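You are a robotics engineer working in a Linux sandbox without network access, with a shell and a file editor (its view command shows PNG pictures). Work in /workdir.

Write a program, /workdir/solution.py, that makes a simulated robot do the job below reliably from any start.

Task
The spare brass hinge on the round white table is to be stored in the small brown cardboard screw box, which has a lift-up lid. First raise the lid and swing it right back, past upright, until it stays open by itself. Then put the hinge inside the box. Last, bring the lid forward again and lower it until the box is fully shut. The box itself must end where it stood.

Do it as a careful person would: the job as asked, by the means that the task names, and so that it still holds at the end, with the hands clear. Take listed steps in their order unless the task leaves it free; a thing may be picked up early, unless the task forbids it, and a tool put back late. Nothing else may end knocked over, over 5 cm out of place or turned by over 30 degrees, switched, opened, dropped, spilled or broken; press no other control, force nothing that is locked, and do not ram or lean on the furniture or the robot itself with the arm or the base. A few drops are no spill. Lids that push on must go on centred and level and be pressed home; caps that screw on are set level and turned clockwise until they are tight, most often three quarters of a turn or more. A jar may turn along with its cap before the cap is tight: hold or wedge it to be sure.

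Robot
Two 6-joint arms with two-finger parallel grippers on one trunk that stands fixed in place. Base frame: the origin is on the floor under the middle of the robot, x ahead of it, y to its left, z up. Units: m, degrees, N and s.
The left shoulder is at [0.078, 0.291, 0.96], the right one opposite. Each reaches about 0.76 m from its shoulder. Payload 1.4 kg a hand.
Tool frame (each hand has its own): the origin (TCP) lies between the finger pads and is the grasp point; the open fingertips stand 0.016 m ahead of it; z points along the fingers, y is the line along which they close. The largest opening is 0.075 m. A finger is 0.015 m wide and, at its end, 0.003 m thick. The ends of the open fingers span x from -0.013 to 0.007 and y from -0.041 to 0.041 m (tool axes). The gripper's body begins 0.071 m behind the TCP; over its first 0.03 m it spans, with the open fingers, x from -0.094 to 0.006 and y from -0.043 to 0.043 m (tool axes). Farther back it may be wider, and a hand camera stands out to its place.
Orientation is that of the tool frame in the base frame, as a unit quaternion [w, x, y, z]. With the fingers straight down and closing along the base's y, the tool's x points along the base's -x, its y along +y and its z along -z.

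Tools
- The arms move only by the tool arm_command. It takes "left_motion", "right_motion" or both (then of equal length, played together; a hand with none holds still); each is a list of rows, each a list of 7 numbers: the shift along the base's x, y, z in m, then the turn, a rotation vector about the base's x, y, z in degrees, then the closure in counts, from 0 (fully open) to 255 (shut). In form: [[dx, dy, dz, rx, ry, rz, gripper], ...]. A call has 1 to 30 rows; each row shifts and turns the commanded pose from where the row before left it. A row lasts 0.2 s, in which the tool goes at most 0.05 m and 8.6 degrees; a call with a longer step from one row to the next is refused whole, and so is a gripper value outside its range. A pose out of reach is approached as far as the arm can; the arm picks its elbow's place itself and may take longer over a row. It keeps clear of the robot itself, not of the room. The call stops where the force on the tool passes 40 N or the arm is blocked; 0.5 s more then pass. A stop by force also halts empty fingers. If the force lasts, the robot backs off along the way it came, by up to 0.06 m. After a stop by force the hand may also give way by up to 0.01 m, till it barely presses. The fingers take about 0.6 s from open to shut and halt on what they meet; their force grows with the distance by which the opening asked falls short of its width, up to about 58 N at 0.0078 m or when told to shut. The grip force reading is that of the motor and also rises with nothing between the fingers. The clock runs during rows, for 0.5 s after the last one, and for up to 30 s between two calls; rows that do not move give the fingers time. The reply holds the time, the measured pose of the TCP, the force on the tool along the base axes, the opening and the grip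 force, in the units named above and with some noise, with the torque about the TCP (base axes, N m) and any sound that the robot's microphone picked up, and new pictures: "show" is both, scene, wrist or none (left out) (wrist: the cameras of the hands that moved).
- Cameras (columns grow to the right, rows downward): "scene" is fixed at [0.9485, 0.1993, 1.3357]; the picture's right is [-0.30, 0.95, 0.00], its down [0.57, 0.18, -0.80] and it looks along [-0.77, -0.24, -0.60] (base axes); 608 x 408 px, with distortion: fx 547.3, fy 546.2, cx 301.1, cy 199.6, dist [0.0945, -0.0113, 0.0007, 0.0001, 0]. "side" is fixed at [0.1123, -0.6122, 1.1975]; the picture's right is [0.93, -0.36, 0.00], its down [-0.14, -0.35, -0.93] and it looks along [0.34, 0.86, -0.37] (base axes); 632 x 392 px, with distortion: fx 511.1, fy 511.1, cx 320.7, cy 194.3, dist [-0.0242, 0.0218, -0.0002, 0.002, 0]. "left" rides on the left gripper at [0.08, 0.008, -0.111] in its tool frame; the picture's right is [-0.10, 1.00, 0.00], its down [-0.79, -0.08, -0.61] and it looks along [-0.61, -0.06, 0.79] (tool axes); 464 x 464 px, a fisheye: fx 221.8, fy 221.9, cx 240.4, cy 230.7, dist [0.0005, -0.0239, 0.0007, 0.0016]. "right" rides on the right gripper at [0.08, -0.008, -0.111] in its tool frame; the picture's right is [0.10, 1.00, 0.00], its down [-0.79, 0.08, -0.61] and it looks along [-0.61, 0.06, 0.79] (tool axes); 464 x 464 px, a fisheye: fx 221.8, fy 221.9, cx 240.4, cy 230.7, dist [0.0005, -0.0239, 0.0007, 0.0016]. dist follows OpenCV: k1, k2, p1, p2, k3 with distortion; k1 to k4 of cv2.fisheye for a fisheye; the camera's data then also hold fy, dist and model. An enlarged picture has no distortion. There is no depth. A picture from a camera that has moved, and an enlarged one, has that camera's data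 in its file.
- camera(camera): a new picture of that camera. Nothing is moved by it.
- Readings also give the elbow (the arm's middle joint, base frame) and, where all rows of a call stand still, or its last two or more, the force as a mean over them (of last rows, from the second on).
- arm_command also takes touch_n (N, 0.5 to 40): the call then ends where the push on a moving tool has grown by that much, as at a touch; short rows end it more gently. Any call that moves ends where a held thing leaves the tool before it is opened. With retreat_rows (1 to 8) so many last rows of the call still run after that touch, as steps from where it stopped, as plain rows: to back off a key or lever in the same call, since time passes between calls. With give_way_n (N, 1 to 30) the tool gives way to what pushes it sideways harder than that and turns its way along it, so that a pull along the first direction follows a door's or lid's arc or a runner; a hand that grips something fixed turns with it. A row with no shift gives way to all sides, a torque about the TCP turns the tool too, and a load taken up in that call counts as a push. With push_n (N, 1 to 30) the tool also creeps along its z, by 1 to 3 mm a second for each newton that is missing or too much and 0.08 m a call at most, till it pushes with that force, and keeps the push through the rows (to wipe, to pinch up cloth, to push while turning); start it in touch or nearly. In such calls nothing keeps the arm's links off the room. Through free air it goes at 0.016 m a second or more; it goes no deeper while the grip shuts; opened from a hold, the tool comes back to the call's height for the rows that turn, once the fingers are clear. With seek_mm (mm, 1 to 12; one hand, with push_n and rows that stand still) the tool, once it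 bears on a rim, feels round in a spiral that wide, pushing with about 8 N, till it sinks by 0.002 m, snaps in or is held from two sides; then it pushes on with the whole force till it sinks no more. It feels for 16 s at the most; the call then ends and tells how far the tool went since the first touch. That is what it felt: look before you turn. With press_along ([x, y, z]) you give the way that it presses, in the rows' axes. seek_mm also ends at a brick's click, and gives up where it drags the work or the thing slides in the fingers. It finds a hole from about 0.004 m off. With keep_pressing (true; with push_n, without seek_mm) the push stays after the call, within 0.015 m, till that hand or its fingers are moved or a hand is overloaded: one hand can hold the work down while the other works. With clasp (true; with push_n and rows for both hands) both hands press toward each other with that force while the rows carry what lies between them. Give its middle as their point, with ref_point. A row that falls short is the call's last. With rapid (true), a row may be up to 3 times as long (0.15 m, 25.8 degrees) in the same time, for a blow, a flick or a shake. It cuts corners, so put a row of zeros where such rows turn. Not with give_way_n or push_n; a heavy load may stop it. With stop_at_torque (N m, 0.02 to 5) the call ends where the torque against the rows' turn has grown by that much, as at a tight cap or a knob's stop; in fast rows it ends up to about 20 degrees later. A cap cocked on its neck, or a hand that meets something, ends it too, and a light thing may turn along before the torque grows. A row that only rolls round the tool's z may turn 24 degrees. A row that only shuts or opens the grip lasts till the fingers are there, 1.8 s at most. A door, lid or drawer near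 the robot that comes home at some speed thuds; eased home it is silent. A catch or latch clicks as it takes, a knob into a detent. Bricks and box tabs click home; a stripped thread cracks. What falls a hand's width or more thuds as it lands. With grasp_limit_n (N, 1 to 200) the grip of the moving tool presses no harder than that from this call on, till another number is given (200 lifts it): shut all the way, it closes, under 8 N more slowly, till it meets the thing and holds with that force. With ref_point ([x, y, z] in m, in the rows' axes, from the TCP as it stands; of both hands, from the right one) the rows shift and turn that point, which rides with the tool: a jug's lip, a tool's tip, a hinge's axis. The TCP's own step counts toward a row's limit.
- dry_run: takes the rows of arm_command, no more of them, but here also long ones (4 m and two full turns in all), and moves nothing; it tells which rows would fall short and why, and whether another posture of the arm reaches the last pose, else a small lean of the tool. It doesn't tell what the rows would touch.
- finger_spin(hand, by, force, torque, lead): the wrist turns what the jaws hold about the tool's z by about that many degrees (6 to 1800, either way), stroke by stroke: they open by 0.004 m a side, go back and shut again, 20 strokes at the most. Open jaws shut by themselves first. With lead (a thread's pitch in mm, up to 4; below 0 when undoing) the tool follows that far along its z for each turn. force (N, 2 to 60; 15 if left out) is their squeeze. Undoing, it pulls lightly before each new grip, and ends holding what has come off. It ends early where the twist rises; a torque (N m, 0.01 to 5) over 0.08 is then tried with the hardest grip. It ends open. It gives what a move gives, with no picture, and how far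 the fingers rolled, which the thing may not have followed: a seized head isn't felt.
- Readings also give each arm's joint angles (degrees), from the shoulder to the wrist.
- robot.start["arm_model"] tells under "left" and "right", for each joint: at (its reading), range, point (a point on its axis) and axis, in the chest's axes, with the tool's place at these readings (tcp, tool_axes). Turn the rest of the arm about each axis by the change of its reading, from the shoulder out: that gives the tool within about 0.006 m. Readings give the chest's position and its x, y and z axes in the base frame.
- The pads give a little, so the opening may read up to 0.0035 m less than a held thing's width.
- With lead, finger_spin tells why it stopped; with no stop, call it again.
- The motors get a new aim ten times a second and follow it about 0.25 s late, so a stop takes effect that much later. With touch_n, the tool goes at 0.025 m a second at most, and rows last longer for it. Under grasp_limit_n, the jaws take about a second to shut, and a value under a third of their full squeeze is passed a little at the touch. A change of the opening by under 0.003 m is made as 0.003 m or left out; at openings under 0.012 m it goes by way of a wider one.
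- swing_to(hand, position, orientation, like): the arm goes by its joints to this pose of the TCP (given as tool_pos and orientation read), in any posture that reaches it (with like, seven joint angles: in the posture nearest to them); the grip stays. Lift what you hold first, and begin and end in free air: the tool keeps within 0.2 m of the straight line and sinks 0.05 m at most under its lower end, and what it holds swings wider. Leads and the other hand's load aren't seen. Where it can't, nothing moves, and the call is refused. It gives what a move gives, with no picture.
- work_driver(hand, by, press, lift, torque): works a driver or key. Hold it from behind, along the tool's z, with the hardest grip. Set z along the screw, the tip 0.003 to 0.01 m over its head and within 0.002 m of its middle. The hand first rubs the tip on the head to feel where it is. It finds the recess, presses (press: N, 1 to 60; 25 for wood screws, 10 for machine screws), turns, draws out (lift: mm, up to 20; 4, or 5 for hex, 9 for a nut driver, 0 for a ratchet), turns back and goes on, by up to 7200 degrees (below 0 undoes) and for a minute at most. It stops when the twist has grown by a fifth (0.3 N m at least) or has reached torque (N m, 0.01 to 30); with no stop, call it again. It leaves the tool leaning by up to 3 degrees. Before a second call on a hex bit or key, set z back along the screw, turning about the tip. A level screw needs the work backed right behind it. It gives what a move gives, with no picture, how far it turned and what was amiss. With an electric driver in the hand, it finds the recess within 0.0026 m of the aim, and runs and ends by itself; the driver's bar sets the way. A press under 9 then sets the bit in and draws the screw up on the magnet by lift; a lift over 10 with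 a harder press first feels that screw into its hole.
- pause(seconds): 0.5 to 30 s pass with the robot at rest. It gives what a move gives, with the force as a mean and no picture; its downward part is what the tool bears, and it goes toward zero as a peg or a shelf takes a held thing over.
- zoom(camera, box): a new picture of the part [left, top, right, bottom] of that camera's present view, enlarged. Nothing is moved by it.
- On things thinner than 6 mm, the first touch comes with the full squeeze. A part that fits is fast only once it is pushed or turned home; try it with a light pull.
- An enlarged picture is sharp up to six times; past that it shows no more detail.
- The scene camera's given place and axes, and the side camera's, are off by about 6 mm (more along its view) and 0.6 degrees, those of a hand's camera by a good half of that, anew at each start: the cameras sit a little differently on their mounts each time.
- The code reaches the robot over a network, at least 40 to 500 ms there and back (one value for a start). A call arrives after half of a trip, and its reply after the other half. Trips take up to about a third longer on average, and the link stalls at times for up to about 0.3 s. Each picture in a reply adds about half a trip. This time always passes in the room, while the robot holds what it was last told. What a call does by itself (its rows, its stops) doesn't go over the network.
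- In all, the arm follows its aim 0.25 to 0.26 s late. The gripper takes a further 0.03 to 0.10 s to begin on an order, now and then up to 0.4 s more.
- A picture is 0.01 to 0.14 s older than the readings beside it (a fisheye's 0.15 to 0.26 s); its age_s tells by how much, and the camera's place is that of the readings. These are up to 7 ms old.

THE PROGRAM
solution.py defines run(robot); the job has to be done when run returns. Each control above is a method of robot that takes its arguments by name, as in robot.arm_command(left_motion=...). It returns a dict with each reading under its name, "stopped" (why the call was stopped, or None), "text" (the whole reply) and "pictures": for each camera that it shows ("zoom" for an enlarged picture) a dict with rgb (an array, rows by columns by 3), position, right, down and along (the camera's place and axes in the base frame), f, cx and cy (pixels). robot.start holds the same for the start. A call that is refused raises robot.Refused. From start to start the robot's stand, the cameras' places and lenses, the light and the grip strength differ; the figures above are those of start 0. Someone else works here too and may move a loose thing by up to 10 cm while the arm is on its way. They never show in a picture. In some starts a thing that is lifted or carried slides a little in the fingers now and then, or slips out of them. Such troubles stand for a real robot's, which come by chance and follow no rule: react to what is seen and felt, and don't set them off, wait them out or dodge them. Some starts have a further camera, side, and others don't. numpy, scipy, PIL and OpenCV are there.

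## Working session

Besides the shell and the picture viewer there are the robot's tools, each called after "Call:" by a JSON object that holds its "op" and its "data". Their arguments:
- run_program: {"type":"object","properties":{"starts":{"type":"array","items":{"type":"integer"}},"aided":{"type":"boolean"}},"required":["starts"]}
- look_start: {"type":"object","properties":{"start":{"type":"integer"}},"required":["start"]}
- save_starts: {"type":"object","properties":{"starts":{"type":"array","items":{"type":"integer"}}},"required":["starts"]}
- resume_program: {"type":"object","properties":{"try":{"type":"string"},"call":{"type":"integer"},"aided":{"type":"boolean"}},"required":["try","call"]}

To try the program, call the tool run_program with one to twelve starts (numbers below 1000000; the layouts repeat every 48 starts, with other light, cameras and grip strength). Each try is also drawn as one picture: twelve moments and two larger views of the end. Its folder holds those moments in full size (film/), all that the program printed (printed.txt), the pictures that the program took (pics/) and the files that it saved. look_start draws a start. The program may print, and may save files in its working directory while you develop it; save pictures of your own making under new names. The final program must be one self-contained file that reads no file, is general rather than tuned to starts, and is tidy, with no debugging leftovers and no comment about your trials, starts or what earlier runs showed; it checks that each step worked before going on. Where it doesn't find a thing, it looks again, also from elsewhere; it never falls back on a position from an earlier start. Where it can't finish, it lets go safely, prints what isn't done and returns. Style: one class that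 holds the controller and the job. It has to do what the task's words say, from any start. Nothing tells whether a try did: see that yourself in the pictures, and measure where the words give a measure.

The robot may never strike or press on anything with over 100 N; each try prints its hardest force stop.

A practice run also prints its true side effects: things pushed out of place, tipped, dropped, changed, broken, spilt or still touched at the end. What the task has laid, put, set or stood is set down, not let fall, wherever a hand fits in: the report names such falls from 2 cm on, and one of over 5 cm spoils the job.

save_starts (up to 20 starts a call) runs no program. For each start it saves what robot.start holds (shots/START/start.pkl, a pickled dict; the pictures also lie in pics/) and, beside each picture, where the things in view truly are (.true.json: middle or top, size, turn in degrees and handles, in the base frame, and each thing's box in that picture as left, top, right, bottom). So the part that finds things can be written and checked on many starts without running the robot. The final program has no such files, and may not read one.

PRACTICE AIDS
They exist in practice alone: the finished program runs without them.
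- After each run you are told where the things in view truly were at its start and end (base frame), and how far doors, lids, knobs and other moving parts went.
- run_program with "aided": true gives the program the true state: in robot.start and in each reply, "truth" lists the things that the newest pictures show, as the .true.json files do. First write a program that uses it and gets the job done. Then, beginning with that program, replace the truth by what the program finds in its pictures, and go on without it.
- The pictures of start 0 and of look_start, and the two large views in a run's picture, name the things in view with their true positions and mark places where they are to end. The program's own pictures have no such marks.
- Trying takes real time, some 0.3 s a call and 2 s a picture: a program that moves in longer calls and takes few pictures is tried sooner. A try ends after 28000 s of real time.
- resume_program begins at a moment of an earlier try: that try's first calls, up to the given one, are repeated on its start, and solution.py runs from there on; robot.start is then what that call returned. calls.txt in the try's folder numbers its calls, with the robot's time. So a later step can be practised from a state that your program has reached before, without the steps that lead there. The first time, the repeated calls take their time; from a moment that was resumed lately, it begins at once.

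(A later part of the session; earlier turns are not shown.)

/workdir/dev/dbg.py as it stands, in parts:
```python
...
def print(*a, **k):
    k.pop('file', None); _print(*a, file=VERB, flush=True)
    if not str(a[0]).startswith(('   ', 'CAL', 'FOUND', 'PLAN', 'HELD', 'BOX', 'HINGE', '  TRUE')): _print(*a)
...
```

View /workdir/runs/077_start11083/film.png

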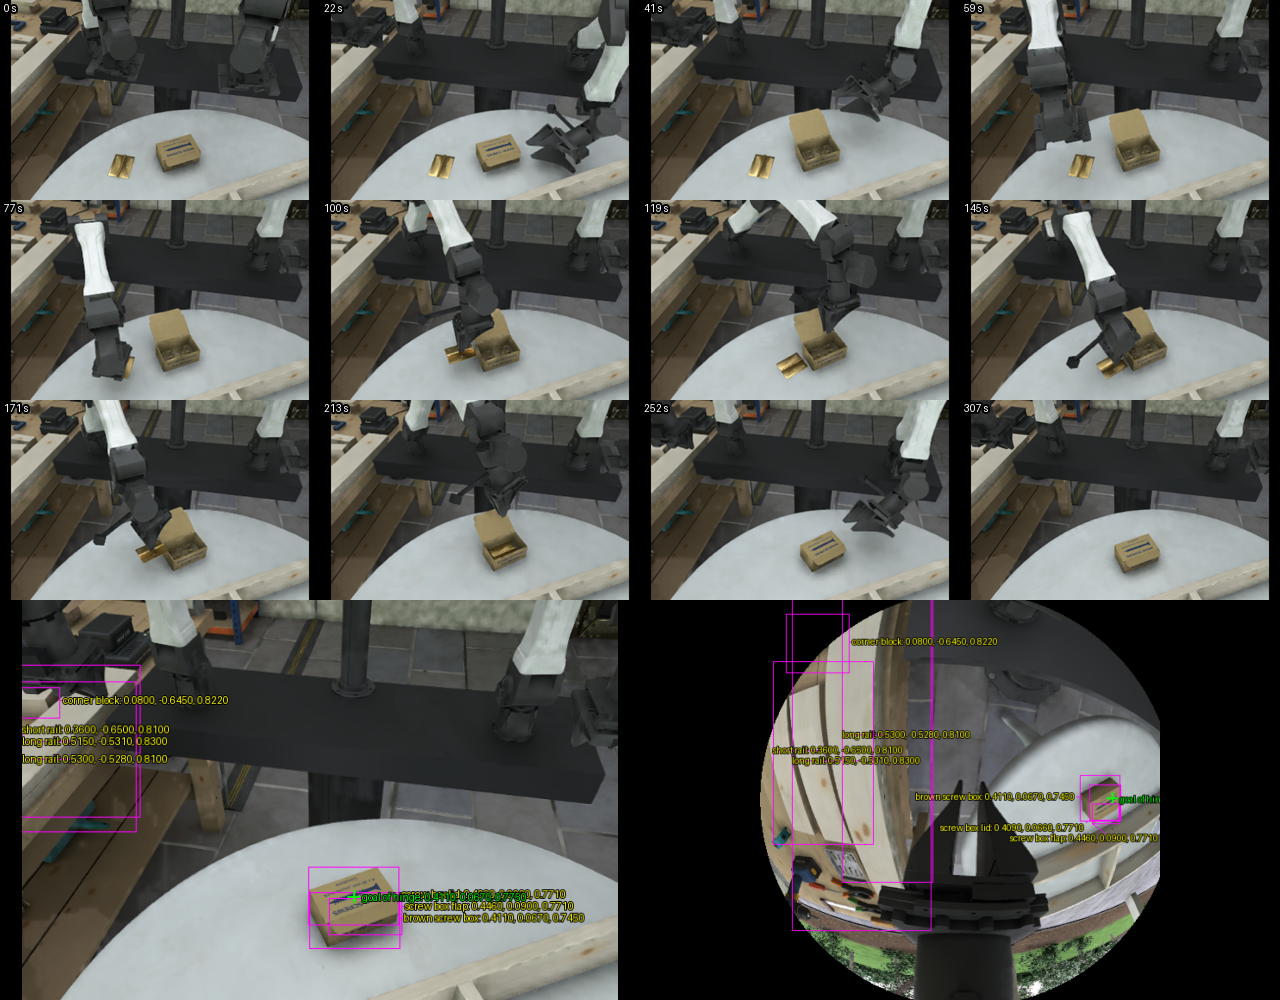

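Call:
{"op": "run_program", "data": {"starts": [23001,23006,23011,23016,23021,23026,23031,23036,23041,23046,23052,23056]}}

```text
start 23001: the program ran to its end; ended at 182 s after 150 calls; force stops 0; side effects: none; picture: runs/078_start23001/film.png
truly, at the start (base frame, m): screw box lid middle [0.372, -0.204, 0.771], turned to -0.0 degrees (shut 0.0, open 150.0); hinge middle [0.314, -0.351, 0.723], turned 45.0 degrees; brown screw box middle [0.375, -0.205, 0.745], turned 75.0 degrees; screw box flap middle [0.415, -0.216, 0.77], turned to 4.0 degrees (shut 90.0, open 0.0)
truly, at the end (base frame, m): screw box lid middle [0.369, -0.204, 0.771], turned to -0.0 degrees (shut 0.0, open 150.0); hinge middle [0.358, -0.203, 0.735], turned 166.0 degrees; brown screw box middle [0.371, -0.205, 0.745], turned 76.0 degrees; screw box flap middle [0.411, -0.215, 0.771], turned to 1.5 degrees (shut 90.0, open 0.0)
truly, parts that move: screw box lid turns from 0 (shut) to 150 (open) degrees: -0 at the start, -0 to 148.2 on the way, -0 at the end; screw box flap turns from 90 (shut) to 0 (open) degrees: 4 at the start, 0.9 to 4 on the way, 1.5 at the end
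The hinge is in the shut box.

start 23006: the program ran to its end; ended at 250 s after 151 calls; force stops 0; side effects: none; picture: runs/078_start23006/film.png
truly, at the start (base frame, m): screw box lid middle [0.358, 0.019, 0.771], turned to -0.0 degrees (shut 0.0, open 150.0); hinge middle [0.42, -0.126, 0.723], turned 90.0 degrees; brown screw box middle [0.36, 0.02, 0.745], turned 120.0 degrees; screw box flap middle [0.396, 0.041, 0.77], turned to 4.0 degrees (shut 90.0, open 0.0); mud kitchen frame middle [0.676, 0.221, 0.72], turned 121.0 degrees
truly, at the end (base frame, m): screw box lid middle [0.355, 0.018, 0.771], turned to -0.0 degrees (shut 0.0, open 150.0); hinge middle [0.347, 0.013, 0.735], turned -151.0 degrees; brown screw box middle [0.358, 0.02, 0.745], turned 119.0 degrees; long rail middle [0.465, -0.581, 0.83], turned 180.0 degrees; long rail middle [0.48, -0.578, 0.81], turned -180.0 degrees; screw box flap middle [0.393, 0.04, 0.771], turned to 1.4 degrees (shut 90.0, open 0.0); short rail middle [0.31, -0.7, 0.81], turned -179.0 degrees
truly, parts that move: screw box lid turns from 0 (shut) to 150 (open) degrees: -0 at the start, -0 to 147.4 on the way, -0 at the end; screw box flap turns from 90 (shut) to 0 (open) degrees: 4 at the start, 0.1 to 4 on the way, 1.4 at the end
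The hinge is in the shut box.

start 23011: the program ran to its end; ended at 209 s after 146 calls; force stops 0; side effects: none; picture: runs/078_start23011/film.png
truly, at the start (base frame, m): screw box lid middle [0.408, 0.069, 0.771], turned to -0.0 degrees (shut 0.0, open 150.0); hinge middle [0.47, -0.076, 0.723], turned 90.0 degrees; brown screw box middle [0.41, 0.07, 0.745], turned 120.0 degrees; screw box flap middle [0.446, 0.091, 0.77], turned to 4.0 degrees (shut 90.0, open 0.0)
truly, at the end (base frame, m): screw box lid middle [0.408, 0.064, 0.771], turned to -0.0 degrees (shut 0.0, open 150.0); hinge middle [0.4, 0.058, 0.735], turned -148.0 degrees; brown screw box middle [0.41, 0.066, 0.745], turned 122.0 degrees; long rail middle [0.515, -0.531, 0.83], turned 180.0 degrees; long rail middle [0.53, -0.528, 0.81], turned -180.0 degrees; short rail middle [0.36, -0.65, 0.81], turned -179.0 degrees; screw box flap middle [0.445, 0.088, 0.771], turned to 1.4 degrees (shut 90.0, open 0.0); corner block middle [0.08, -0.645, 0.822], turned 98.0 degrees; corner block middle [0.005, -0.65, 0.822], turned 85.0 degrees
truly, parts that move: screw box lid turns from 0 (shut) to 150 (open) degrees: -0 at the start, -0 to 146.1 on the way, -0 at the end; screw box flap turns from 90 (shut) to 0 (open) degrees: 4 at the start, 0.7 to 4 on the way, 1.4 at the end
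The hinge is in the shut box.

start 23016: the program ran to its end; ended at 192 s after 145 calls; force stops 0; side effects: none; picture: runs/078_start23016/film.png
truly, at the start (base frame, m): screw box lid middle [0.372, -0.204, 0.771], turned to -0.0 degrees (shut 0.0, open 150.0); hinge middle [0.314, -0.351, 0.723], turned 45.0 degrees; brown screw box middle [0.375, -0.205, 0.745], turned 75.0 degrees; screw box flap middle [0.415, -0.216, 0.77], turned to 4.0 degrees (shut 90.0, open 0.0); long rail middle [0.024, -0.704, 0.83], turned 135.0 degrees; long rail middle [0.037, -0.713, 0.81], turned 135.0 degrees
truly, at the end (base frame, m): screw box lid middle [0.371, -0.204, 0.771], turned to -0.0 degrees (shut 0.0, open 150.0); hinge middle [0.36, -0.203, 0.735], turned 166.0 degrees; brown screw box middle [0.373, -0.205, 0.745], turned 76.0 degrees; screw box flap middle [0.413, -0.215, 0.771], turned to 1.4 degrees (shut 90.0, open 0.0)
truly, parts that move: screw box lid turns from 0 (shut) to 150 (open) degrees: -0 at the start, -0 to 144.6 on the way, -0 at the end; screw box flap turns from 90 (shut) to 0 (open) degrees: 4 at the start, 0.2 to 4 on the way, 1.4 at the end
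The hinge is in the shut box.

start 23021: the program ran to its end; ended at 409 s after 315 calls; force stops 0; side effects: none; picture: runs/078_start23021/film.png
truly, at the start (base frame, m): screw box lid middle [0.408, 0.069, 0.771], turned to -0.0 degrees (shut 0.0, open 150.0); hinge middle [0.47, -0.076, 0.723], turned 90.0 degrees; brown screw box middle [0.41, 0.07, 0.745], turned 120.0 degrees; screw box flap middle [0.446, 0.091, 0.77], turned to 4.0 degrees (shut 90.0, open 0.0)
truly, at the end (base frame, m): screw box lid middle [0.408, 0.062, 0.771], turned to -0.0 degrees (shut 0.0, open 150.0); hinge middle [0.422, 0.07, 0.735], turned 33.0 degrees; brown screw box middle [0.41, 0.064, 0.745], turned 123.0 degrees; long rail middle [0.515, -0.531, 0.83], turned 180.0 degrees; long rail middle [0.53, -0.528, 0.81], turned -180.0 degrees; short rail middle [0.36, -0.65, 0.81], turned -179.0 degrees; screw box flap middle [0.444, 0.086, 0.771], turned to 1.4 degrees (shut 90.0, open 0.0); corner block middle [0.08, -0.645, 0.822], turned 98.0 degrees; corner block middle [0.005, -0.65, 0.822], turned 85.0 degrees
truly, parts that move: screw box lid turns from 0 (shut) to 150 (open) degrees: -0 at the start, -0 to 148 on the way, -0 at the end; screw box flap turns from 90 (shut) to 0 (open) degrees: 4 at the start, 0.2 to 4 on the way, 1.4 at the end
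Setback: a pose is beyond the reach of the right arm.
Setback: the right arm stopped: stopped in row 7 (right hand): the held thing left the tool; the commanded pose is now the measured one.
Setback: the hinge no longer lay where it had been seen.
Setback: the right arm stopped: stopped in row 6 (right hand): the held thing left the tool; the commanded pose is now the measured one.
Setback: a pose is beyond the reach of the right arm.
The hinge is in the shut box.

start 23026: the program ran to its end; ended at 221 s after 151 calls; force stops 0; side effects: none; picture: runs/078_start23026/film.png
truly, at the start (base frame, m): screw box lid middle [0.358, 0.019, 0.771], turned to -0.0 degrees (shut 0.0, open 150.0); hinge middle [0.42, -0.126, 0.723], turned 90.0 degrees; brown screw box middle [0.36, 0.02, 0.745], turned 120.0 degrees; screw box flap middle [0.396, 0.041, 0.77], turned to 4.0 degrees (shut 90.0, open 0.0); mud kitchen frame middle [0.676, 0.221, 0.72], turned 121.0 degrees
truly, at the end (base frame, m): screw box lid middle [0.36, 0.02, 0.771], turned to -0.0 degrees (shut 0.0, open 150.0); hinge middle [0.35, 0.014, 0.735], turned -150.0 degrees; brown screw box middle [0.362, 0.022, 0.745], turned 120.0 degrees; long rail middle [0.465, -0.581, 0.83], turned 180.0 degrees; long rail middle [0.48, -0.578, 0.81], turned -180.0 degrees; short rail middle [0.31, -0.7, 0.81], turned -179.0 degrees; screw box flap middle [0.398, 0.042, 0.771], turned to 1.4 degrees (shut 90.0, open 0.0)
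truly, parts that move: screw box lid turns from 0 (shut) to 150 (open) degrees: -0 at the start, -0 to 148 on the way, -0 at the end; screw box flap turns from 90 (shut) to 0 (open) degrees: 4 at the start, 0 to 4 on the way, 1.4 at the end
The hinge is in the shut box.

start 23031: the program ran to its end; ended at 203 s after 149 calls; force stops 0; side effects: none; picture: runs/078_start23031/film.png
truly, at the start (base frame, m): screw box lid middle [0.372, -0.204, 0.771], turned to -0.0 degrees (shut 0.0, open 150.0); hinge middle [0.314, -0.351, 0.723], turned 45.0 degrees; brown screw box middle [0.375, -0.205, 0.745], turned 75.0 degrees; screw box flap middle [0.415, -0.216, 0.77], turned to 4.0 degrees (shut 90.0, open 0.0); long rail middle [0.024, -0.704, 0.83], turned 135.0 degrees
truly, at the end (base frame, m): screw box lid middle [0.371, -0.206, 0.771], turned to -0.0 degrees (shut 0.0, open 150.0); hinge middle [0.361, -0.204, 0.735], turned 166.0 degrees; brown screw box middle [0.373, -0.207, 0.745], turned 76.0 degrees; screw box flap middle [0.413, -0.217, 0.771], turned to 1.4 degrees (shut 90.0, open 0.0)
truly, parts that move: screw box lid turns from 0 (shut) to 150 (open) degrees: -0 at the start, -0 to 146.4 on the way, -0 at the end; screw box flap turns from 90 (shut) to 0 (open) degrees: 4 at the start, 0.7 to 4 on the way, 1.4 at the end
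The hinge is in the shut box.

start 23036: the program ran to its end; ended at 185 s after 154 calls; force stops 0; side effects: none; picture: runs/078_start23036/film.png
truly, at the start (base frame, m): screw box lid middle [0.408, 0.069, 0.771], turned to -0.0 degrees (shut 0.0, open 150.0); hinge middle [0.47, -0.076, 0.723], turned 90.0 degrees; brown screw box middle [0.41, 0.07, 0.745], turned 120.0 degrees; screw box flap middle [0.446, 0.091, 0.77], turned to 4.0 degrees (shut 90.0, open 0.0)
truly, at the end (base frame, m): screw box lid middle [0.408, 0.064, 0.771], turned to -0.0 degrees (shut 0.0, open 150.0); hinge middle [0.4, 0.058, 0.735], turned -148.0 degrees; brown screw box middle [0.411, 0.065, 0.745], turned 122.0 degrees; long rail middle [0.515, -0.531, 0.83], turned 180.0 degrees; long rail middle [0.53, -0.528, 0.81], turned -180.0 degrees; short rail middle [0.36, -0.65, 0.81], turned -179.0 degrees; screw box flap middle [0.446, 0.087, 0.771], turned to 1.4 degrees (shut 90.0, open 0.0); corner block middle [0.08, -0.645, 0.822], turned 98.0 degrees; corner block middle [0.005, -0.65, 0.822], turned 85.0 degrees
truly, parts that move: screw box lid turns from 0 (shut) to 150 (open) degrees: -0 at the start, -0 to 148.5 on the way, -0 at the end; screw box flap turns from 90 (shut) to 0 (open) degrees: 4 at the start, 0 to 4 on the way, 1.4 at the end
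The hinge is in the shut box.

start 23041: the program ran to its end; ended at 177 s after 144 calls; force stops 0; side effects: none; picture: runs/078_start23041/film.png
truly, at the start (base frame, m): screw box lid middle [0.372, -0.204, 0.771], turned to -0.0 degrees (shut 0.0, open 150.0); hinge middle [0.314, -0.351, 0.723], turned 45.0 degrees; brown screw box middle [0.375, -0.205, 0.745], turned 75.0 degrees; screw box flap middle [0.415, -0.216, 0.77], turned to 4.0 degrees (shut 90.0, open 0.0); mud kitchen frame middle [0.74, -0.287, 0.72], turned 76.0 degrees
truly, at the end (base frame, m): screw box lid middle [0.37, -0.205, 0.771], turned to -0.0 degrees (shut 0.0, open 150.0); hinge middle [0.36, -0.202, 0.735], turned 165.0 degrees; brown screw box middle [0.373, -0.205, 0.745], turned 75.0 degrees; screw box flap middle [0.413, -0.216, 0.771], turned to 1.4 degrees (shut 90.0, open 0.0)
truly, parts that move: screw box lid turns from 0 (shut) to 150 (open) degrees: -0 at the start, -0 to 144.2 on the way, -0 at the end; screw box flap turns from 90 (shut) to 0 (open) degrees: 4 at the start, 0.2 to 4 on the way, 1.4 at the end
The hinge is in the shut box.

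start 23046: the program ran to its end; ended at 198 s after 144 calls; force stops 0; side effects: none; picture: runs/078_start23046/film.png
truly, at the start (base frame, m): screw box lid middle [0.358, 0.019, 0.771], turned to -0.0 degrees (shut 0.0, open 150.0); hinge middle [0.42, -0.126, 0.723], turned 90.0 degrees; brown screw box middle [0.36, 0.02, 0.745], turned 120.0 degrees; screw box flap middle [0.396, 0.041, 0.77], turned to 4.0 degrees (shut 90.0, open 0.0)
truly, at the end (base frame, m): screw box lid middle [0.354, 0.017, 0.771], turned to -0.0 degrees (shut 0.0, open 150.0); hinge middle [0.344, 0.012, 0.735], turned -151.0 degrees; brown screw box middle [0.356, 0.018, 0.745], turned 119.0 degrees; long rail middle [0.465, -0.581, 0.83], turned 180.0 degrees; long rail middle [0.48, -0.578, 0.81], turned -180.0 degrees; screw box flap middle [0.392, 0.038, 0.771], turned to 1.4 degrees (shut 90.0, open 0.0); short rail middle [0.31, -0.7, 0.81], turned -179.0 degrees
truly, parts that move: screw box lid turns from 0 (shut) to 150 (open) degrees: -0 at the start, -0 to 147.6 on the way, -0 at the end; screw box flap turns from 90 (shut) to 0 (open) degrees: 4 at the start, 0.9 to 4 on the way, 1.4 at the end
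The hinge is in the shut box.

start 23052: the program ran to its end; ended at 218 s after 154 calls; force stops 0; side effects: none; picture: runs/078_start23052/film.png
truly, at the start (base frame, m): screw box lid middle [0.458, 0.069, 0.771], turned to -0.0 degrees (shut 0.0, open 150.0); hinge middle [0.52, -0.076, 0.723], turned 90.0 degrees; brown screw box middle [0.46, 0.07, 0.745], turned 120.0 degrees; screw box flap middle [0.496, 0.091, 0.77], turned to 4.0 degrees (shut 90.0, open 0.0)
truly, at the end (base frame, m): screw box lid middle [0.46, 0.062, 0.771], turned to -0.0 degrees (shut 0.0, open 150.0); hinge middle [0.451, 0.057, 0.735], turned -149.0 degrees; brown screw box middle [0.462, 0.064, 0.745], turned 121.0 degrees; corner block middle [0.13, -0.645, 0.822], turned 98.0 degrees; short rail middle [0.41, -0.65, 0.81], turned -179.0 degrees; long rail middle [0.565, -0.531, 0.83], turned 180.0 degrees; long rail middle [0.58, -0.528, 0.81], turned -180.0 degrees; screw box flap middle [0.497, 0.085, 0.771], turned to 1.4 degrees (shut 90.0, open 0.0)
truly, parts that move: screw box lid turns from 0 (shut) to 150 (open) degrees: -0 at the start, -0 to 148.1 on the way, -0 at the end; screw box flap turns from 90 (shut) to 0 (open) degrees: 4 at the start, 0.4 to 4 on the way, 1.4 at the end
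The hinge is in the shut box.

start 23056: the program ran to its end; ended at 191 s after 156 calls; force stops 0; side effects: none; picture: runs/078_start23056/film.png
truly, at the start (base frame, m): screw box lid middle [0.458, 0.069, 0.771], turned to -0.0 degrees (shut 0.0, open 150.0); hinge middle [0.52, -0.076, 0.723], turned 90.0 degrees; brown screw box middle [0.46, 0.07, 0.745], turned 120.0 degrees; screw box flap middle [0.496, 0.091, 0.77], turned to 4.0 degrees (shut 90.0, open 0.0)
truly, at the end (base frame, m): screw box lid middle [0.458, 0.065, 0.771], turned to -0.0 degrees (shut 0.0, open 150.0); hinge middle [0.448, 0.061, 0.735], turned -148.0 degrees; brown screw box middle [0.46, 0.067, 0.745], turned 122.0 degrees; corner block middle [0.13, -0.645, 0.822], turned 98.0 degrees; short rail middle [0.41, -0.65, 0.81], turned -179.0 degrees; long rail middle [0.565, -0.531, 0.83], turned 180.0 degrees; long rail middle [0.58, -0.528, 0.81], turned -180.0 degrees; screw box flap middle [0.495, 0.088, 0.771], turned to 1.4 degrees (shut 90.0, open 0.0); corner block middle [0.055, -0.65, 0.822], turned 85.0 degrees
truly, parts that move: screw box lid turns from 0 (shut) to 150 (open) degrees: -0 at the start, -0 to 147.8 on the way, -0 at the end; screw box flap turns from 90 (shut) to 0 (open) degrees: 4 at the start, 0.5 to 4 on the way, 1.4 at the end
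The hinge is in the shut box.
```

Call:
{"op": "run_program", "data": {"starts": [48000,48007,48014,48021,48028,48035,48042,48049,48056,48063,48070,48077]}}

```text
start 48000: the program ran to its end; ended at 381 s after 243 calls; force stops 0; side effects: none; picture: runs/079_start48000/film.png
truly, at the start (base frame, m): screw box lid middle [0.458, 0.069, 0.771], turned to -0.0 degrees (shut 0.0, open 150.0); hinge middle [0.52, -0.076, 0.723], turned 90.0 degrees; brown screw box middle [0.46, 0.07, 0.745], turned 120.0 degrees; screw box flap middle [0.496, 0.091, 0.77], turned to 4.0 degrees (shut 90.0, open 0.0)
truly, at the end (base frame, m): screw box lid middle [0.459, 0.066, 0.771], turned to -0.0 degrees (shut 0.0, open 150.0); hinge middle [0.475, 0.07, 0.735], turned 31.0 degrees; brown screw box middle [0.461, 0.068, 0.745], turned 121.0 degrees; corner block middle [0.13, -0.645, 0.822], turned 98.0 degrees; short rail middle [0.41, -0.65, 0.81], turned -179.0 degrees; long rail middle [0.565, -0.531, 0.83], turned 180.0 degrees; long rail middle [0.58, -0.528, 0.81], turned -180.0 degrees; screw box flap middle [0.496, 0.089, 0.771], turned to 1.5 degrees (shut 90.0, open 0.0); corner block middle [0.055, -0.65, 0.822], turned 85.0 degrees
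truly, parts that move: screw box lid turns from 0 (shut) to 150 (open) degrees: -0 at the start, -0 to 150 on the way, -0 at the end; screw box flap turns from 90 (shut) to 0 (open) degrees: 4 at the start, 0 to 4 on the way, 1.5 at the end
Setback: the hinge no longer lay where it had been seen.
Setback: the hinge could not be grasped where it lay, and was slid to a clear spot.
Setback: the right arm stopped: stopped in row 3 (right hand): the held thing left the tool; the commanded pose is now the measured one.
The hinge is in the shut box.

start 48007: the program ran to its end; ended at 206 s after 155 calls; force stops 0; side effects: none; picture: runs/079_start48007/film.png
truly, at the start (base frame, m): screw box lid middle [0.408, 0.069, 0.771], turned to -0.0 degrees (shut 0.0, open 150.0); hinge middle [0.47, -0.076, 0.723], turned 90.0 degrees; brown screw box middle [0.41, 0.07, 0.745], turned 120.0 degrees; screw box flap middle [0.446, 0.091, 0.77], turned to 4.0 degrees (shut 90.0, open 0.0)
truly, at the end (base frame, m): screw box lid middle [0.409, 0.064, 0.771], turned to -0.0 degrees (shut 0.0, open 150.0); hinge middle [0.4, 0.058, 0.735], turned -147.0 degrees; brown screw box middle [0.411, 0.065, 0.745], turned 123.0 degrees; long rail middle [0.515, -0.531, 0.83], turned 180.0 degrees; short rail middle [0.36, -0.65, 0.81], turned -179.0 degrees; long rail middle [0.53, -0.528, 0.81], turned -180.0 degrees; screw box flap middle [0.446, 0.088, 0.771], turned to 1.4 degrees (shut 90.0, open 0.0); corner block middle [0.08, -0.645, 0.822], turned 98.0 degrees; corner block middle [0.005, -0.65, 0.822], turned 85.0 degrees
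truly, parts that move: screw box lid turns from 0 (shut) to 150 (open) degrees: -0 at the start, -0 to 149.7 on the way, -0 at the end; screw box flap turns from 90 (shut) to 0 (open) degrees: 4 at the start, 0.2 to 4 on the way, 1.4 at the end
The hinge is in the shut box.

start 48014: the program ran to its end; ended at 201 s after 148 calls; force stops 0; side effects: none; picture: runs/079_start48014/film.png
truly, at the start (base frame, m): screw box lid middle [0.358, 0.019, 0.771], turned to -0.0 degrees (shut 0.0, open 150.0); hinge middle [0.42, -0.126, 0.723], turned 90.0 degrees; brown screw box middle [0.36, 0.02, 0.745], turned 120.0 degrees; screw box flap middle [0.396, 0.041, 0.77], turned to 4.0 degrees (shut 90.0, open 0.0); mud kitchen frame middle [0.676, 0.221, 0.72], turned 121.0 degrees
truly, at the end (base frame, m): screw box lid middle [0.355, 0.019, 0.771], turned to -0.0 degrees (shut 0.0, open 150.0); hinge middle [0.346, 0.012, 0.735], turned -151.0 degrees; brown screw box middle [0.357, 0.02, 0.745], turned 119.0 degrees; long rail middle [0.465, -0.581, 0.83], turned 180.0 degrees; long rail middle [0.48, -0.578, 0.81], turned -180.0 degrees; short rail middle [0.31, -0.7, 0.81], turned -179.0 degrees; screw box flap middle [0.393, 0.04, 0.771], turned to 1.4 degrees (shut 90.0, open 0.0)
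truly, parts that move: screw box lid turns from 0 (shut) to 150 (open) degrees: -0 at the start, -0 to 146.5 on the way, -0 at the end; screw box flap turns from 90 (shut) to 0 (open) degrees: 4 at the start, 0.4 to 4 on the way, 1.4 at the end
The hinge is in the shut box.

start 48021: the program ran to its end; ended at 233 s after 149 calls; force stops 0; side effects: none; picture: runs/079_start48021/film.png
truly, at the start (base frame, m): screw box lid middle [0.372, -0.204, 0.771], turned to -0.0 degrees (shut 0.0, open 150.0); hinge middle [0.314, -0.351, 0.723], turned 45.0 degrees; brown screw box middle [0.375, -0.205, 0.745], turned 75.0 degrees; screw box flap middle [0.415, -0.216, 0.77], turned to 4.0 degrees (shut 90.0, open 0.0)
truly, at the end (base frame, m): screw box lid middle [0.372, -0.205, 0.771], turned to -0.0 degrees (shut 0.0, open 150.0); hinge middle [0.361, -0.204, 0.735], turned 165.0 degrees; brown screw box middle [0.374, -0.206, 0.745], turned 76.0 degrees; screw box flap middle [0.414, -0.216, 0.771], turned to 1.4 degrees (shut 90.0, open 0.0)
truly, parts that move: screw box lid turns from 0 (shut) to 150 (open) degrees: -0 at the start, -0 to 146.2 on the way, -0 at the end; screw box flap turns from 90 (shut) to 0 (open) degrees: 4 at the start, 0.5 to 4 on the way, 1.4 at the end
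The hinge is in the shut box.

start 48028: the program ran to its end; ended at 266 s after 162 calls; force stops 0; side effects: none; picture: runs/079_start48028/film.png
truly, at the start (base frame, m): screw box lid middle [0.358, 0.019, 0.771], turned to -0.0 degrees (shut 0.0, open 150.0); hinge middle [0.42, -0.126, 0.723], turned 90.0 degrees; brown screw box middle [0.36, 0.02, 0.745], turned 120.0 degrees; screw box flap middle [0.396, 0.041, 0.77], turned to 4.0 degrees (shut 90.0, open 0.0); long rail middle [0.465, -0.581, 0.83], turned 180.0 degrees; long rail middle [0.48, -0.578, 0.81], turned -180.0 degrees
truly, at the end (base frame, m): screw box lid middle [0.36, 0.023, 0.771], turned to -0.0 degrees (shut 0.0, open 150.0); hinge middle [0.36, 0.003, 0.735], turned -147.0 degrees; brown screw box middle [0.362, 0.024, 0.745], turned 123.0 degrees; long rail middle [0.465, -0.581, 0.83], turned 180.0 degrees; long rail middle [0.48, -0.578, 0.81], turned -180.0 degrees; screw box flap middle [0.397, 0.046, 0.771], turned to 1.4 degrees (shut 90.0, open 0.0); short rail middle [0.31, -0.7, 0.81], turned -179.0 degrees
truly, parts that move: screw box lid turns from 0 (shut) to 150 (open) degrees: -0 at the start, -0 to 148.4 on the way, -0 at the end; screw box flap turns from 90 (shut) to 0 (open) degrees: 4 at the start, 0.2 to 4 on the way, 1.4 at the end
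Setback: the right arm stopped: stopped in row 10 (right hand): the held thing left the tool; the commanded pose is now the measured one.
The hinge is in the shut box.

start 48035: the program ran to its end; ended at 207 s after 146 calls; force stops 0; side effects: none; picture: runs/079_start48035/film.png
truly, at the start (base frame, m): screw box lid middle [0.408, 0.069, 0.771], turned to -0.0 degrees (shut 0.0, open 150.0); hinge middle [0.47, -0.076, 0.723], turned 90.0 degrees; brown screw box middle [0.41, 0.07, 0.745], turned 120.0 degrees; screw box flap middle [0.446, 0.091, 0.77], turned to 4.0 degrees (shut 90.0, open 0.0)
truly, at the end (base frame, m): screw box lid middle [0.41, 0.063, 0.771], turned to -0.0 degrees (shut 0.0, open 150.0); hinge middle [0.4, 0.058, 0.735], turned -149.0 degrees; brown screw box middle [0.412, 0.064, 0.745], turned 121.0 degrees; long rail middle [0.515, -0.531, 0.83], turned 180.0 degrees; long rail middle [0.53, -0.528, 0.81], turned -180.0 degrees; short rail middle [0.36, -0.65, 0.81], turned -179.0 degrees; screw box flap middle [0.447, 0.085, 0.771], turned to 1.4 degrees (shut 90.0, open 0.0); corner block middle [0.08, -0.645, 0.822], turned 98.0 degrees; corner block middle [0.005, -0.65, 0.822], turned 85.0 degrees
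truly, parts that move: screw box lid turns from 0 (shut) to 150 (open) degrees: -0 at the start, -0 to 147.8 on the way, -0 at the end; screw box flap turns from 90 (shut) to 0 (open) degrees: 4 at the start, 0.5 to 4 on the way, 1.4 at the end
The hinge is in the shut box.

start 48042: the program ran to its end; ended at 208 s after 146 calls; force stops 0; side effects: none; picture: runs/079_start48042/film.png
truly, at the start (base frame, m): screw box lid middle [0.408, 0.069, 0.771], turned to -0.0 degrees (shut 0.0, open 150.0); hinge middle [0.47, -0.076, 0.723], turned 90.0 degrees; brown screw box middle [0.41, 0.07, 0.745], turned 120.0 degrees; screw box flap middle [0.446, 0.091, 0.77], turned to 4.0 degrees (shut 90.0, open 0.0)
truly, at the end (base frame, m): screw box lid middle [0.407, 0.065, 0.771], turned to -0.0 degrees (shut 0.0, open 150.0); hinge middle [0.398, 0.059, 0.735], turned -147.0 degrees; brown screw box middle [0.409, 0.066, 0.745], turned 123.0 degrees; long rail middle [0.515, -0.531, 0.83], turned 180.0 degrees; long rail middle [0.53, -0.528, 0.81], turned -180.0 degrees; short rail middle [0.36, -0.65, 0.81], turned -179.0 degrees; screw box flap middle [0.444, 0.089, 0.771], turned to 1.6 degrees (shut 90.0, open 0.0); corner block middle [0.08, -0.645, 0.822], turned 98.0 degrees
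truly, parts that move: screw box lid turns from 0 (shut) to 150 (open) degrees: -0 at the start, -0 to 149.8 on the way, -0 at the end; screw box flap turns from 90 (shut) to 0 (open) degrees: 4 at the start, 1.2 to 4 on the way, 1.6 at the end
The hinge is in the shut box.

start 48049: the program ran to its end; ended at 265 s after 173 calls; force stops 0; side effects: none; picture: runs/079_start48049/film.png
truly, at the start (base frame, m): screw box lid middle [0.372, -0.204, 0.771], turned to -0.0 degrees (shut 0.0, open 150.0); hinge middle [0.314, -0.351, 0.723], turned 45.0 degrees; brown screw box middle [0.375, -0.205, 0.745], turned 75.0 degrees; screw box flap middle [0.415, -0.216, 0.77], turned to 4.0 degrees (shut 90.0, open 0.0)
truly, at the end (base frame, m): screw box lid middle [0.371, -0.204, 0.771], turned to -0.0 degrees (shut 0.0, open 150.0); hinge middle [0.361, -0.201, 0.735], turned 166.0 degrees; brown screw box middle [0.373, -0.205, 0.745], turned 76.0 degrees; screw box flap middle [0.413, -0.215, 0.771], turned to 1.5 degrees (shut 90.0, open 0.0)
truly, parts that move: screw box lid turns from 0 (shut) to 150 (open) degrees: -0 at the start, -0 to 143.7 on the way, -0 at the end; screw box flap turns from 90 (shut) to 0 (open) degrees: 4 at the start, 0 to 4 on the way, 1.5 at the end
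Setback: the hinge no longer lay where it had been seen.
The hinge is in the shut box.

start 48056: the program ran to its end; ended at 241 s after 157 calls; force stops 0; side effects: none; picture: runs/079_start48056/film.png
truly, at the start (base frame, m): screw box lid middle [0.458, 0.069, 0.771], turned to -0.0 degrees (shut 0.0, open 150.0); hinge middle [0.52, -0.076, 0.723], turned 90.0 degrees; brown screw box middle [0.46, 0.07, 0.745], turned 120.0 degrees; screw box flap middle [0.496, 0.091, 0.77], turned to 4.0 degrees (shut 90.0, open 0.0)
truly, at the end (base frame, m): screw box lid middle [0.459, 0.066, 0.771], turned to -0.0 degrees (shut 0.0, open 150.0); hinge middle [0.449, 0.06, 0.735], turned -148.0 degrees; brown screw box middle [0.461, 0.067, 0.745], turned 122.0 degrees; corner block middle [0.13, -0.645, 0.822], turned 98.0 degrees; short rail middle [0.41, -0.65, 0.81], turned -179.0 degrees; long rail middle [0.565, -0.531, 0.83], turned 180.0 degrees; long rail middle [0.58, -0.528, 0.81], turned -180.0 degrees; wood screw middle [0.424, 0.079, 0.727], turned -57.0 degrees; wood screw middle [0.443, 0.087, 0.727], turned -60.0 degrees; wood screw middle [0.46, 0.098, 0.727], turned -58.0 degrees; screw box flap middle [0.496, 0.089, 0.771], turned to 1.4 degrees (shut 90.0, open 0.0); wood screw middle [0.449, 0.095, 0.726], turned 122.0 degrees; corner block middle [0.055, -0.65, 0.822], turned 85.0 degrees; wood screw middle [0.434, 0.082, 0.726], turned 122.0 degrees; wood screw middle [0.468, 0.103, 0.726], turned 122.0 degrees
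truly, parts that move: screw box lid turns from 0 (shut) to 150 (open) degrees: -0 at the start, -0 to 147 on the way, -0 at the end; screw box flap turns from 90 (shut) to 0 (open) degrees: 4 at the start, 1 to 4 on the way, 1.4 at the end
The hinge is in the shut box.

start 48063: the program ran to its end; ended at 297 s after 202 calls; force stops 0; side effects: none; picture: runs/079_start48063/film.png
truly, at the start (base frame, m): screw box lid middle [0.408, 0.069, 0.771], turned to -0.0 degrees (shut 0.0, open 150.0); hinge middle [0.47, -0.076, 0.723], turned 90.0 degrees; brown screw box middle [0.41, 0.07, 0.745], turned 120.0 degrees; screw box flap middle [0.446, 0.091, 0.77], turned to 4.0 degrees (shut 90.0, open 0.0)
truly, at the end (base frame, m): screw box lid middle [0.41, 0.063, 0.771], turned to -0.0 degrees (shut 0.0, open 150.0); hinge middle [0.4, 0.057, 0.735], turned -147.0 degrees; brown screw box middle [0.412, 0.064, 0.745], turned 123.0 degrees; long rail middle [0.515, -0.531, 0.83], turned 180.0 degrees; long rail middle [0.53, -0.528, 0.81], turned -180.0 degrees; short rail middle [0.36, -0.65, 0.81], turned -179.0 degrees; screw box flap middle [0.446, 0.087, 0.771], turned to 1.4 degrees (shut 90.0, open 0.0); corner block middle [0.08, -0.645, 0.822], turned 98.0 degrees
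truly, parts that move: screw box lid turns from 0 (shut) to 150 (open) degrees: -0 at the start, -0 to 149.4 on the way, -0 at the end; screw box flap turns from 90 (shut) to 0 (open) degrees: 4 at the start, 0.4 to 4 on the way, 1.4 at the end
Setback: the right arm stopped: stopped in row 4 (right hand): the held thing left the tool; the commanded pose is now the measured one.
The hinge is in the shut box.

start 48070: the program ran to its end; ended at 275 s after 188 calls; force stops 0; side effects: none; picture: runs/079_start48070/film.png
truly, at the start (base frame, m): screw box lid middle [0.358, 0.019, 0.771], turned to -0.0 degrees (shut 0.0, open 150.0); hinge middle [0.42, -0.126, 0.723], turned 90.0 degrees; brown screw box middle [0.36, 0.02, 0.745], turned 120.0 degrees; screw box flap middle [0.396, 0.041, 0.77], turned to 4.0 degrees (shut 90.0, open 0.0)
truly, at the end (base frame, m): screw box lid middle [0.358, 0.015, 0.771], turned to -0.0 degrees (shut 0.0, open 150.0); hinge middle [0.349, 0.009, 0.735], turned -149.0 degrees; brown screw box middle [0.36, 0.016, 0.745], turned 121.0 degrees; long rail middle [0.465, -0.581, 0.83], turned 180.0 degrees; long rail middle [0.48, -0.578, 0.81], turned -180.0 degrees; short rail middle [0.31, -0.7, 0.81], turned -179.0 degrees; screw box flap middle [0.395, 0.038, 0.771], turned to 1.5 degrees (shut 90.0, open 0.0)
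truly, parts that move: screw box lid turns from 0 (shut) to 150 (open) degrees: -0 at the start, -0 to 148.3 on the way, -0 at the end; screw box flap turns from 90 (shut) to 0 (open) degrees: 4 at the start, 0 to 4 on the way, 1.5 at the end
Setback: the box had been nudged and was pushed back.
The hinge is in the shut box.

start 48077: the program ran to its end; ended at 201 s after 149 calls; force stops 0; side effects: none; picture: runs/079_start48077/film.png
truly, at the start (base frame, m): screw box lid middle [0.408, 0.069, 0.771], turned to -0.0 degrees (shut 0.0, open 150.0); hinge middle [0.47, -0.076, 0.723], turned 90.0 degrees; brown screw box middle [0.41, 0.07, 0.745], turned 120.0 degrees; screw box flap middle [0.446, 0.091, 0.77], turned to 4.0 degrees (shut 90.0, open 0.0)
truly, at the end (base frame, m): screw box lid middle [0.407, 0.064, 0.771], turned to -0.0 degrees (shut 0.0, open 150.0); hinge middle [0.398, 0.057, 0.735], turned -148.0 degrees; brown screw box middle [0.409, 0.065, 0.745], turned 122.0 degrees; long rail middle [0.515, -0.531, 0.83], turned 180.0 degrees; long rail middle [0.53, -0.528, 0.81], turned -180.0 degrees; short rail middle [0.36, -0.65, 0.81], turned -179.0 degrees; screw box flap middle [0.444, 0.088, 0.771], turned to 1.4 degrees (shut 90.0, open 0.0); corner block middle [0.08, -0.645, 0.822], turned 98.0 degrees; corner block middle [0.005, -0.65, 0.822], turned 85.0 degrees
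truly, parts that move: screw box lid turns from 0 (shut) to 150 (open) degrees: -0 at the start, -0 to 147.7 on the way, -0 at the end; screw box flap turns from 90 (shut) to 0 (open) degrees: 4 at the start, 0.7 to 4 on the way, 1.4 at the end
The hinge is in the shut box.
```

```bash
cd /workdir; cmp solution.py dev/sol_v9.py && echo same; wc -l solution.py; grep -n "open(\|pickle\|imwrite\|truth\|print(" solution.py; grep -n '^class \|^import \|^from ' solution.py; python3 - <<'E'
import ast,re
s=open('/workdir/solution.py').read(); t=ast.parse(s)
names=[n.name for n in ast.walk(t) if isinstance(n,ast.FunctionDef)]+[x.id for n in t.body if isinstance(n,ast.Assign) for x in ast.walk(n.targets[0]) if isinstance(x,ast.Name)]
print('unused:',[n for n in names if len(re.findall(r'\b'+n+r'\b',s))<2])
E
```

```text
same
1078 solution.py
1061:                print(f'Setback: {mishap}.')
1074:        print('Not done: ' + ', '.join(name for name, _ in steps) if steps else 'The hinge is in the shut box.')
7:import itertools
8:from contextlib import suppress
9:from types import SimpleNamespace
11:import cv2
12:import numpy as np
13:from numpy.linalg import inv, norm
14:from scipy.ndimage import gaussian_filter1d, map_coordinates
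15:from scipy.spatial.transform import Rotation
346:class HingeJob:
unused: ['__init__']
```

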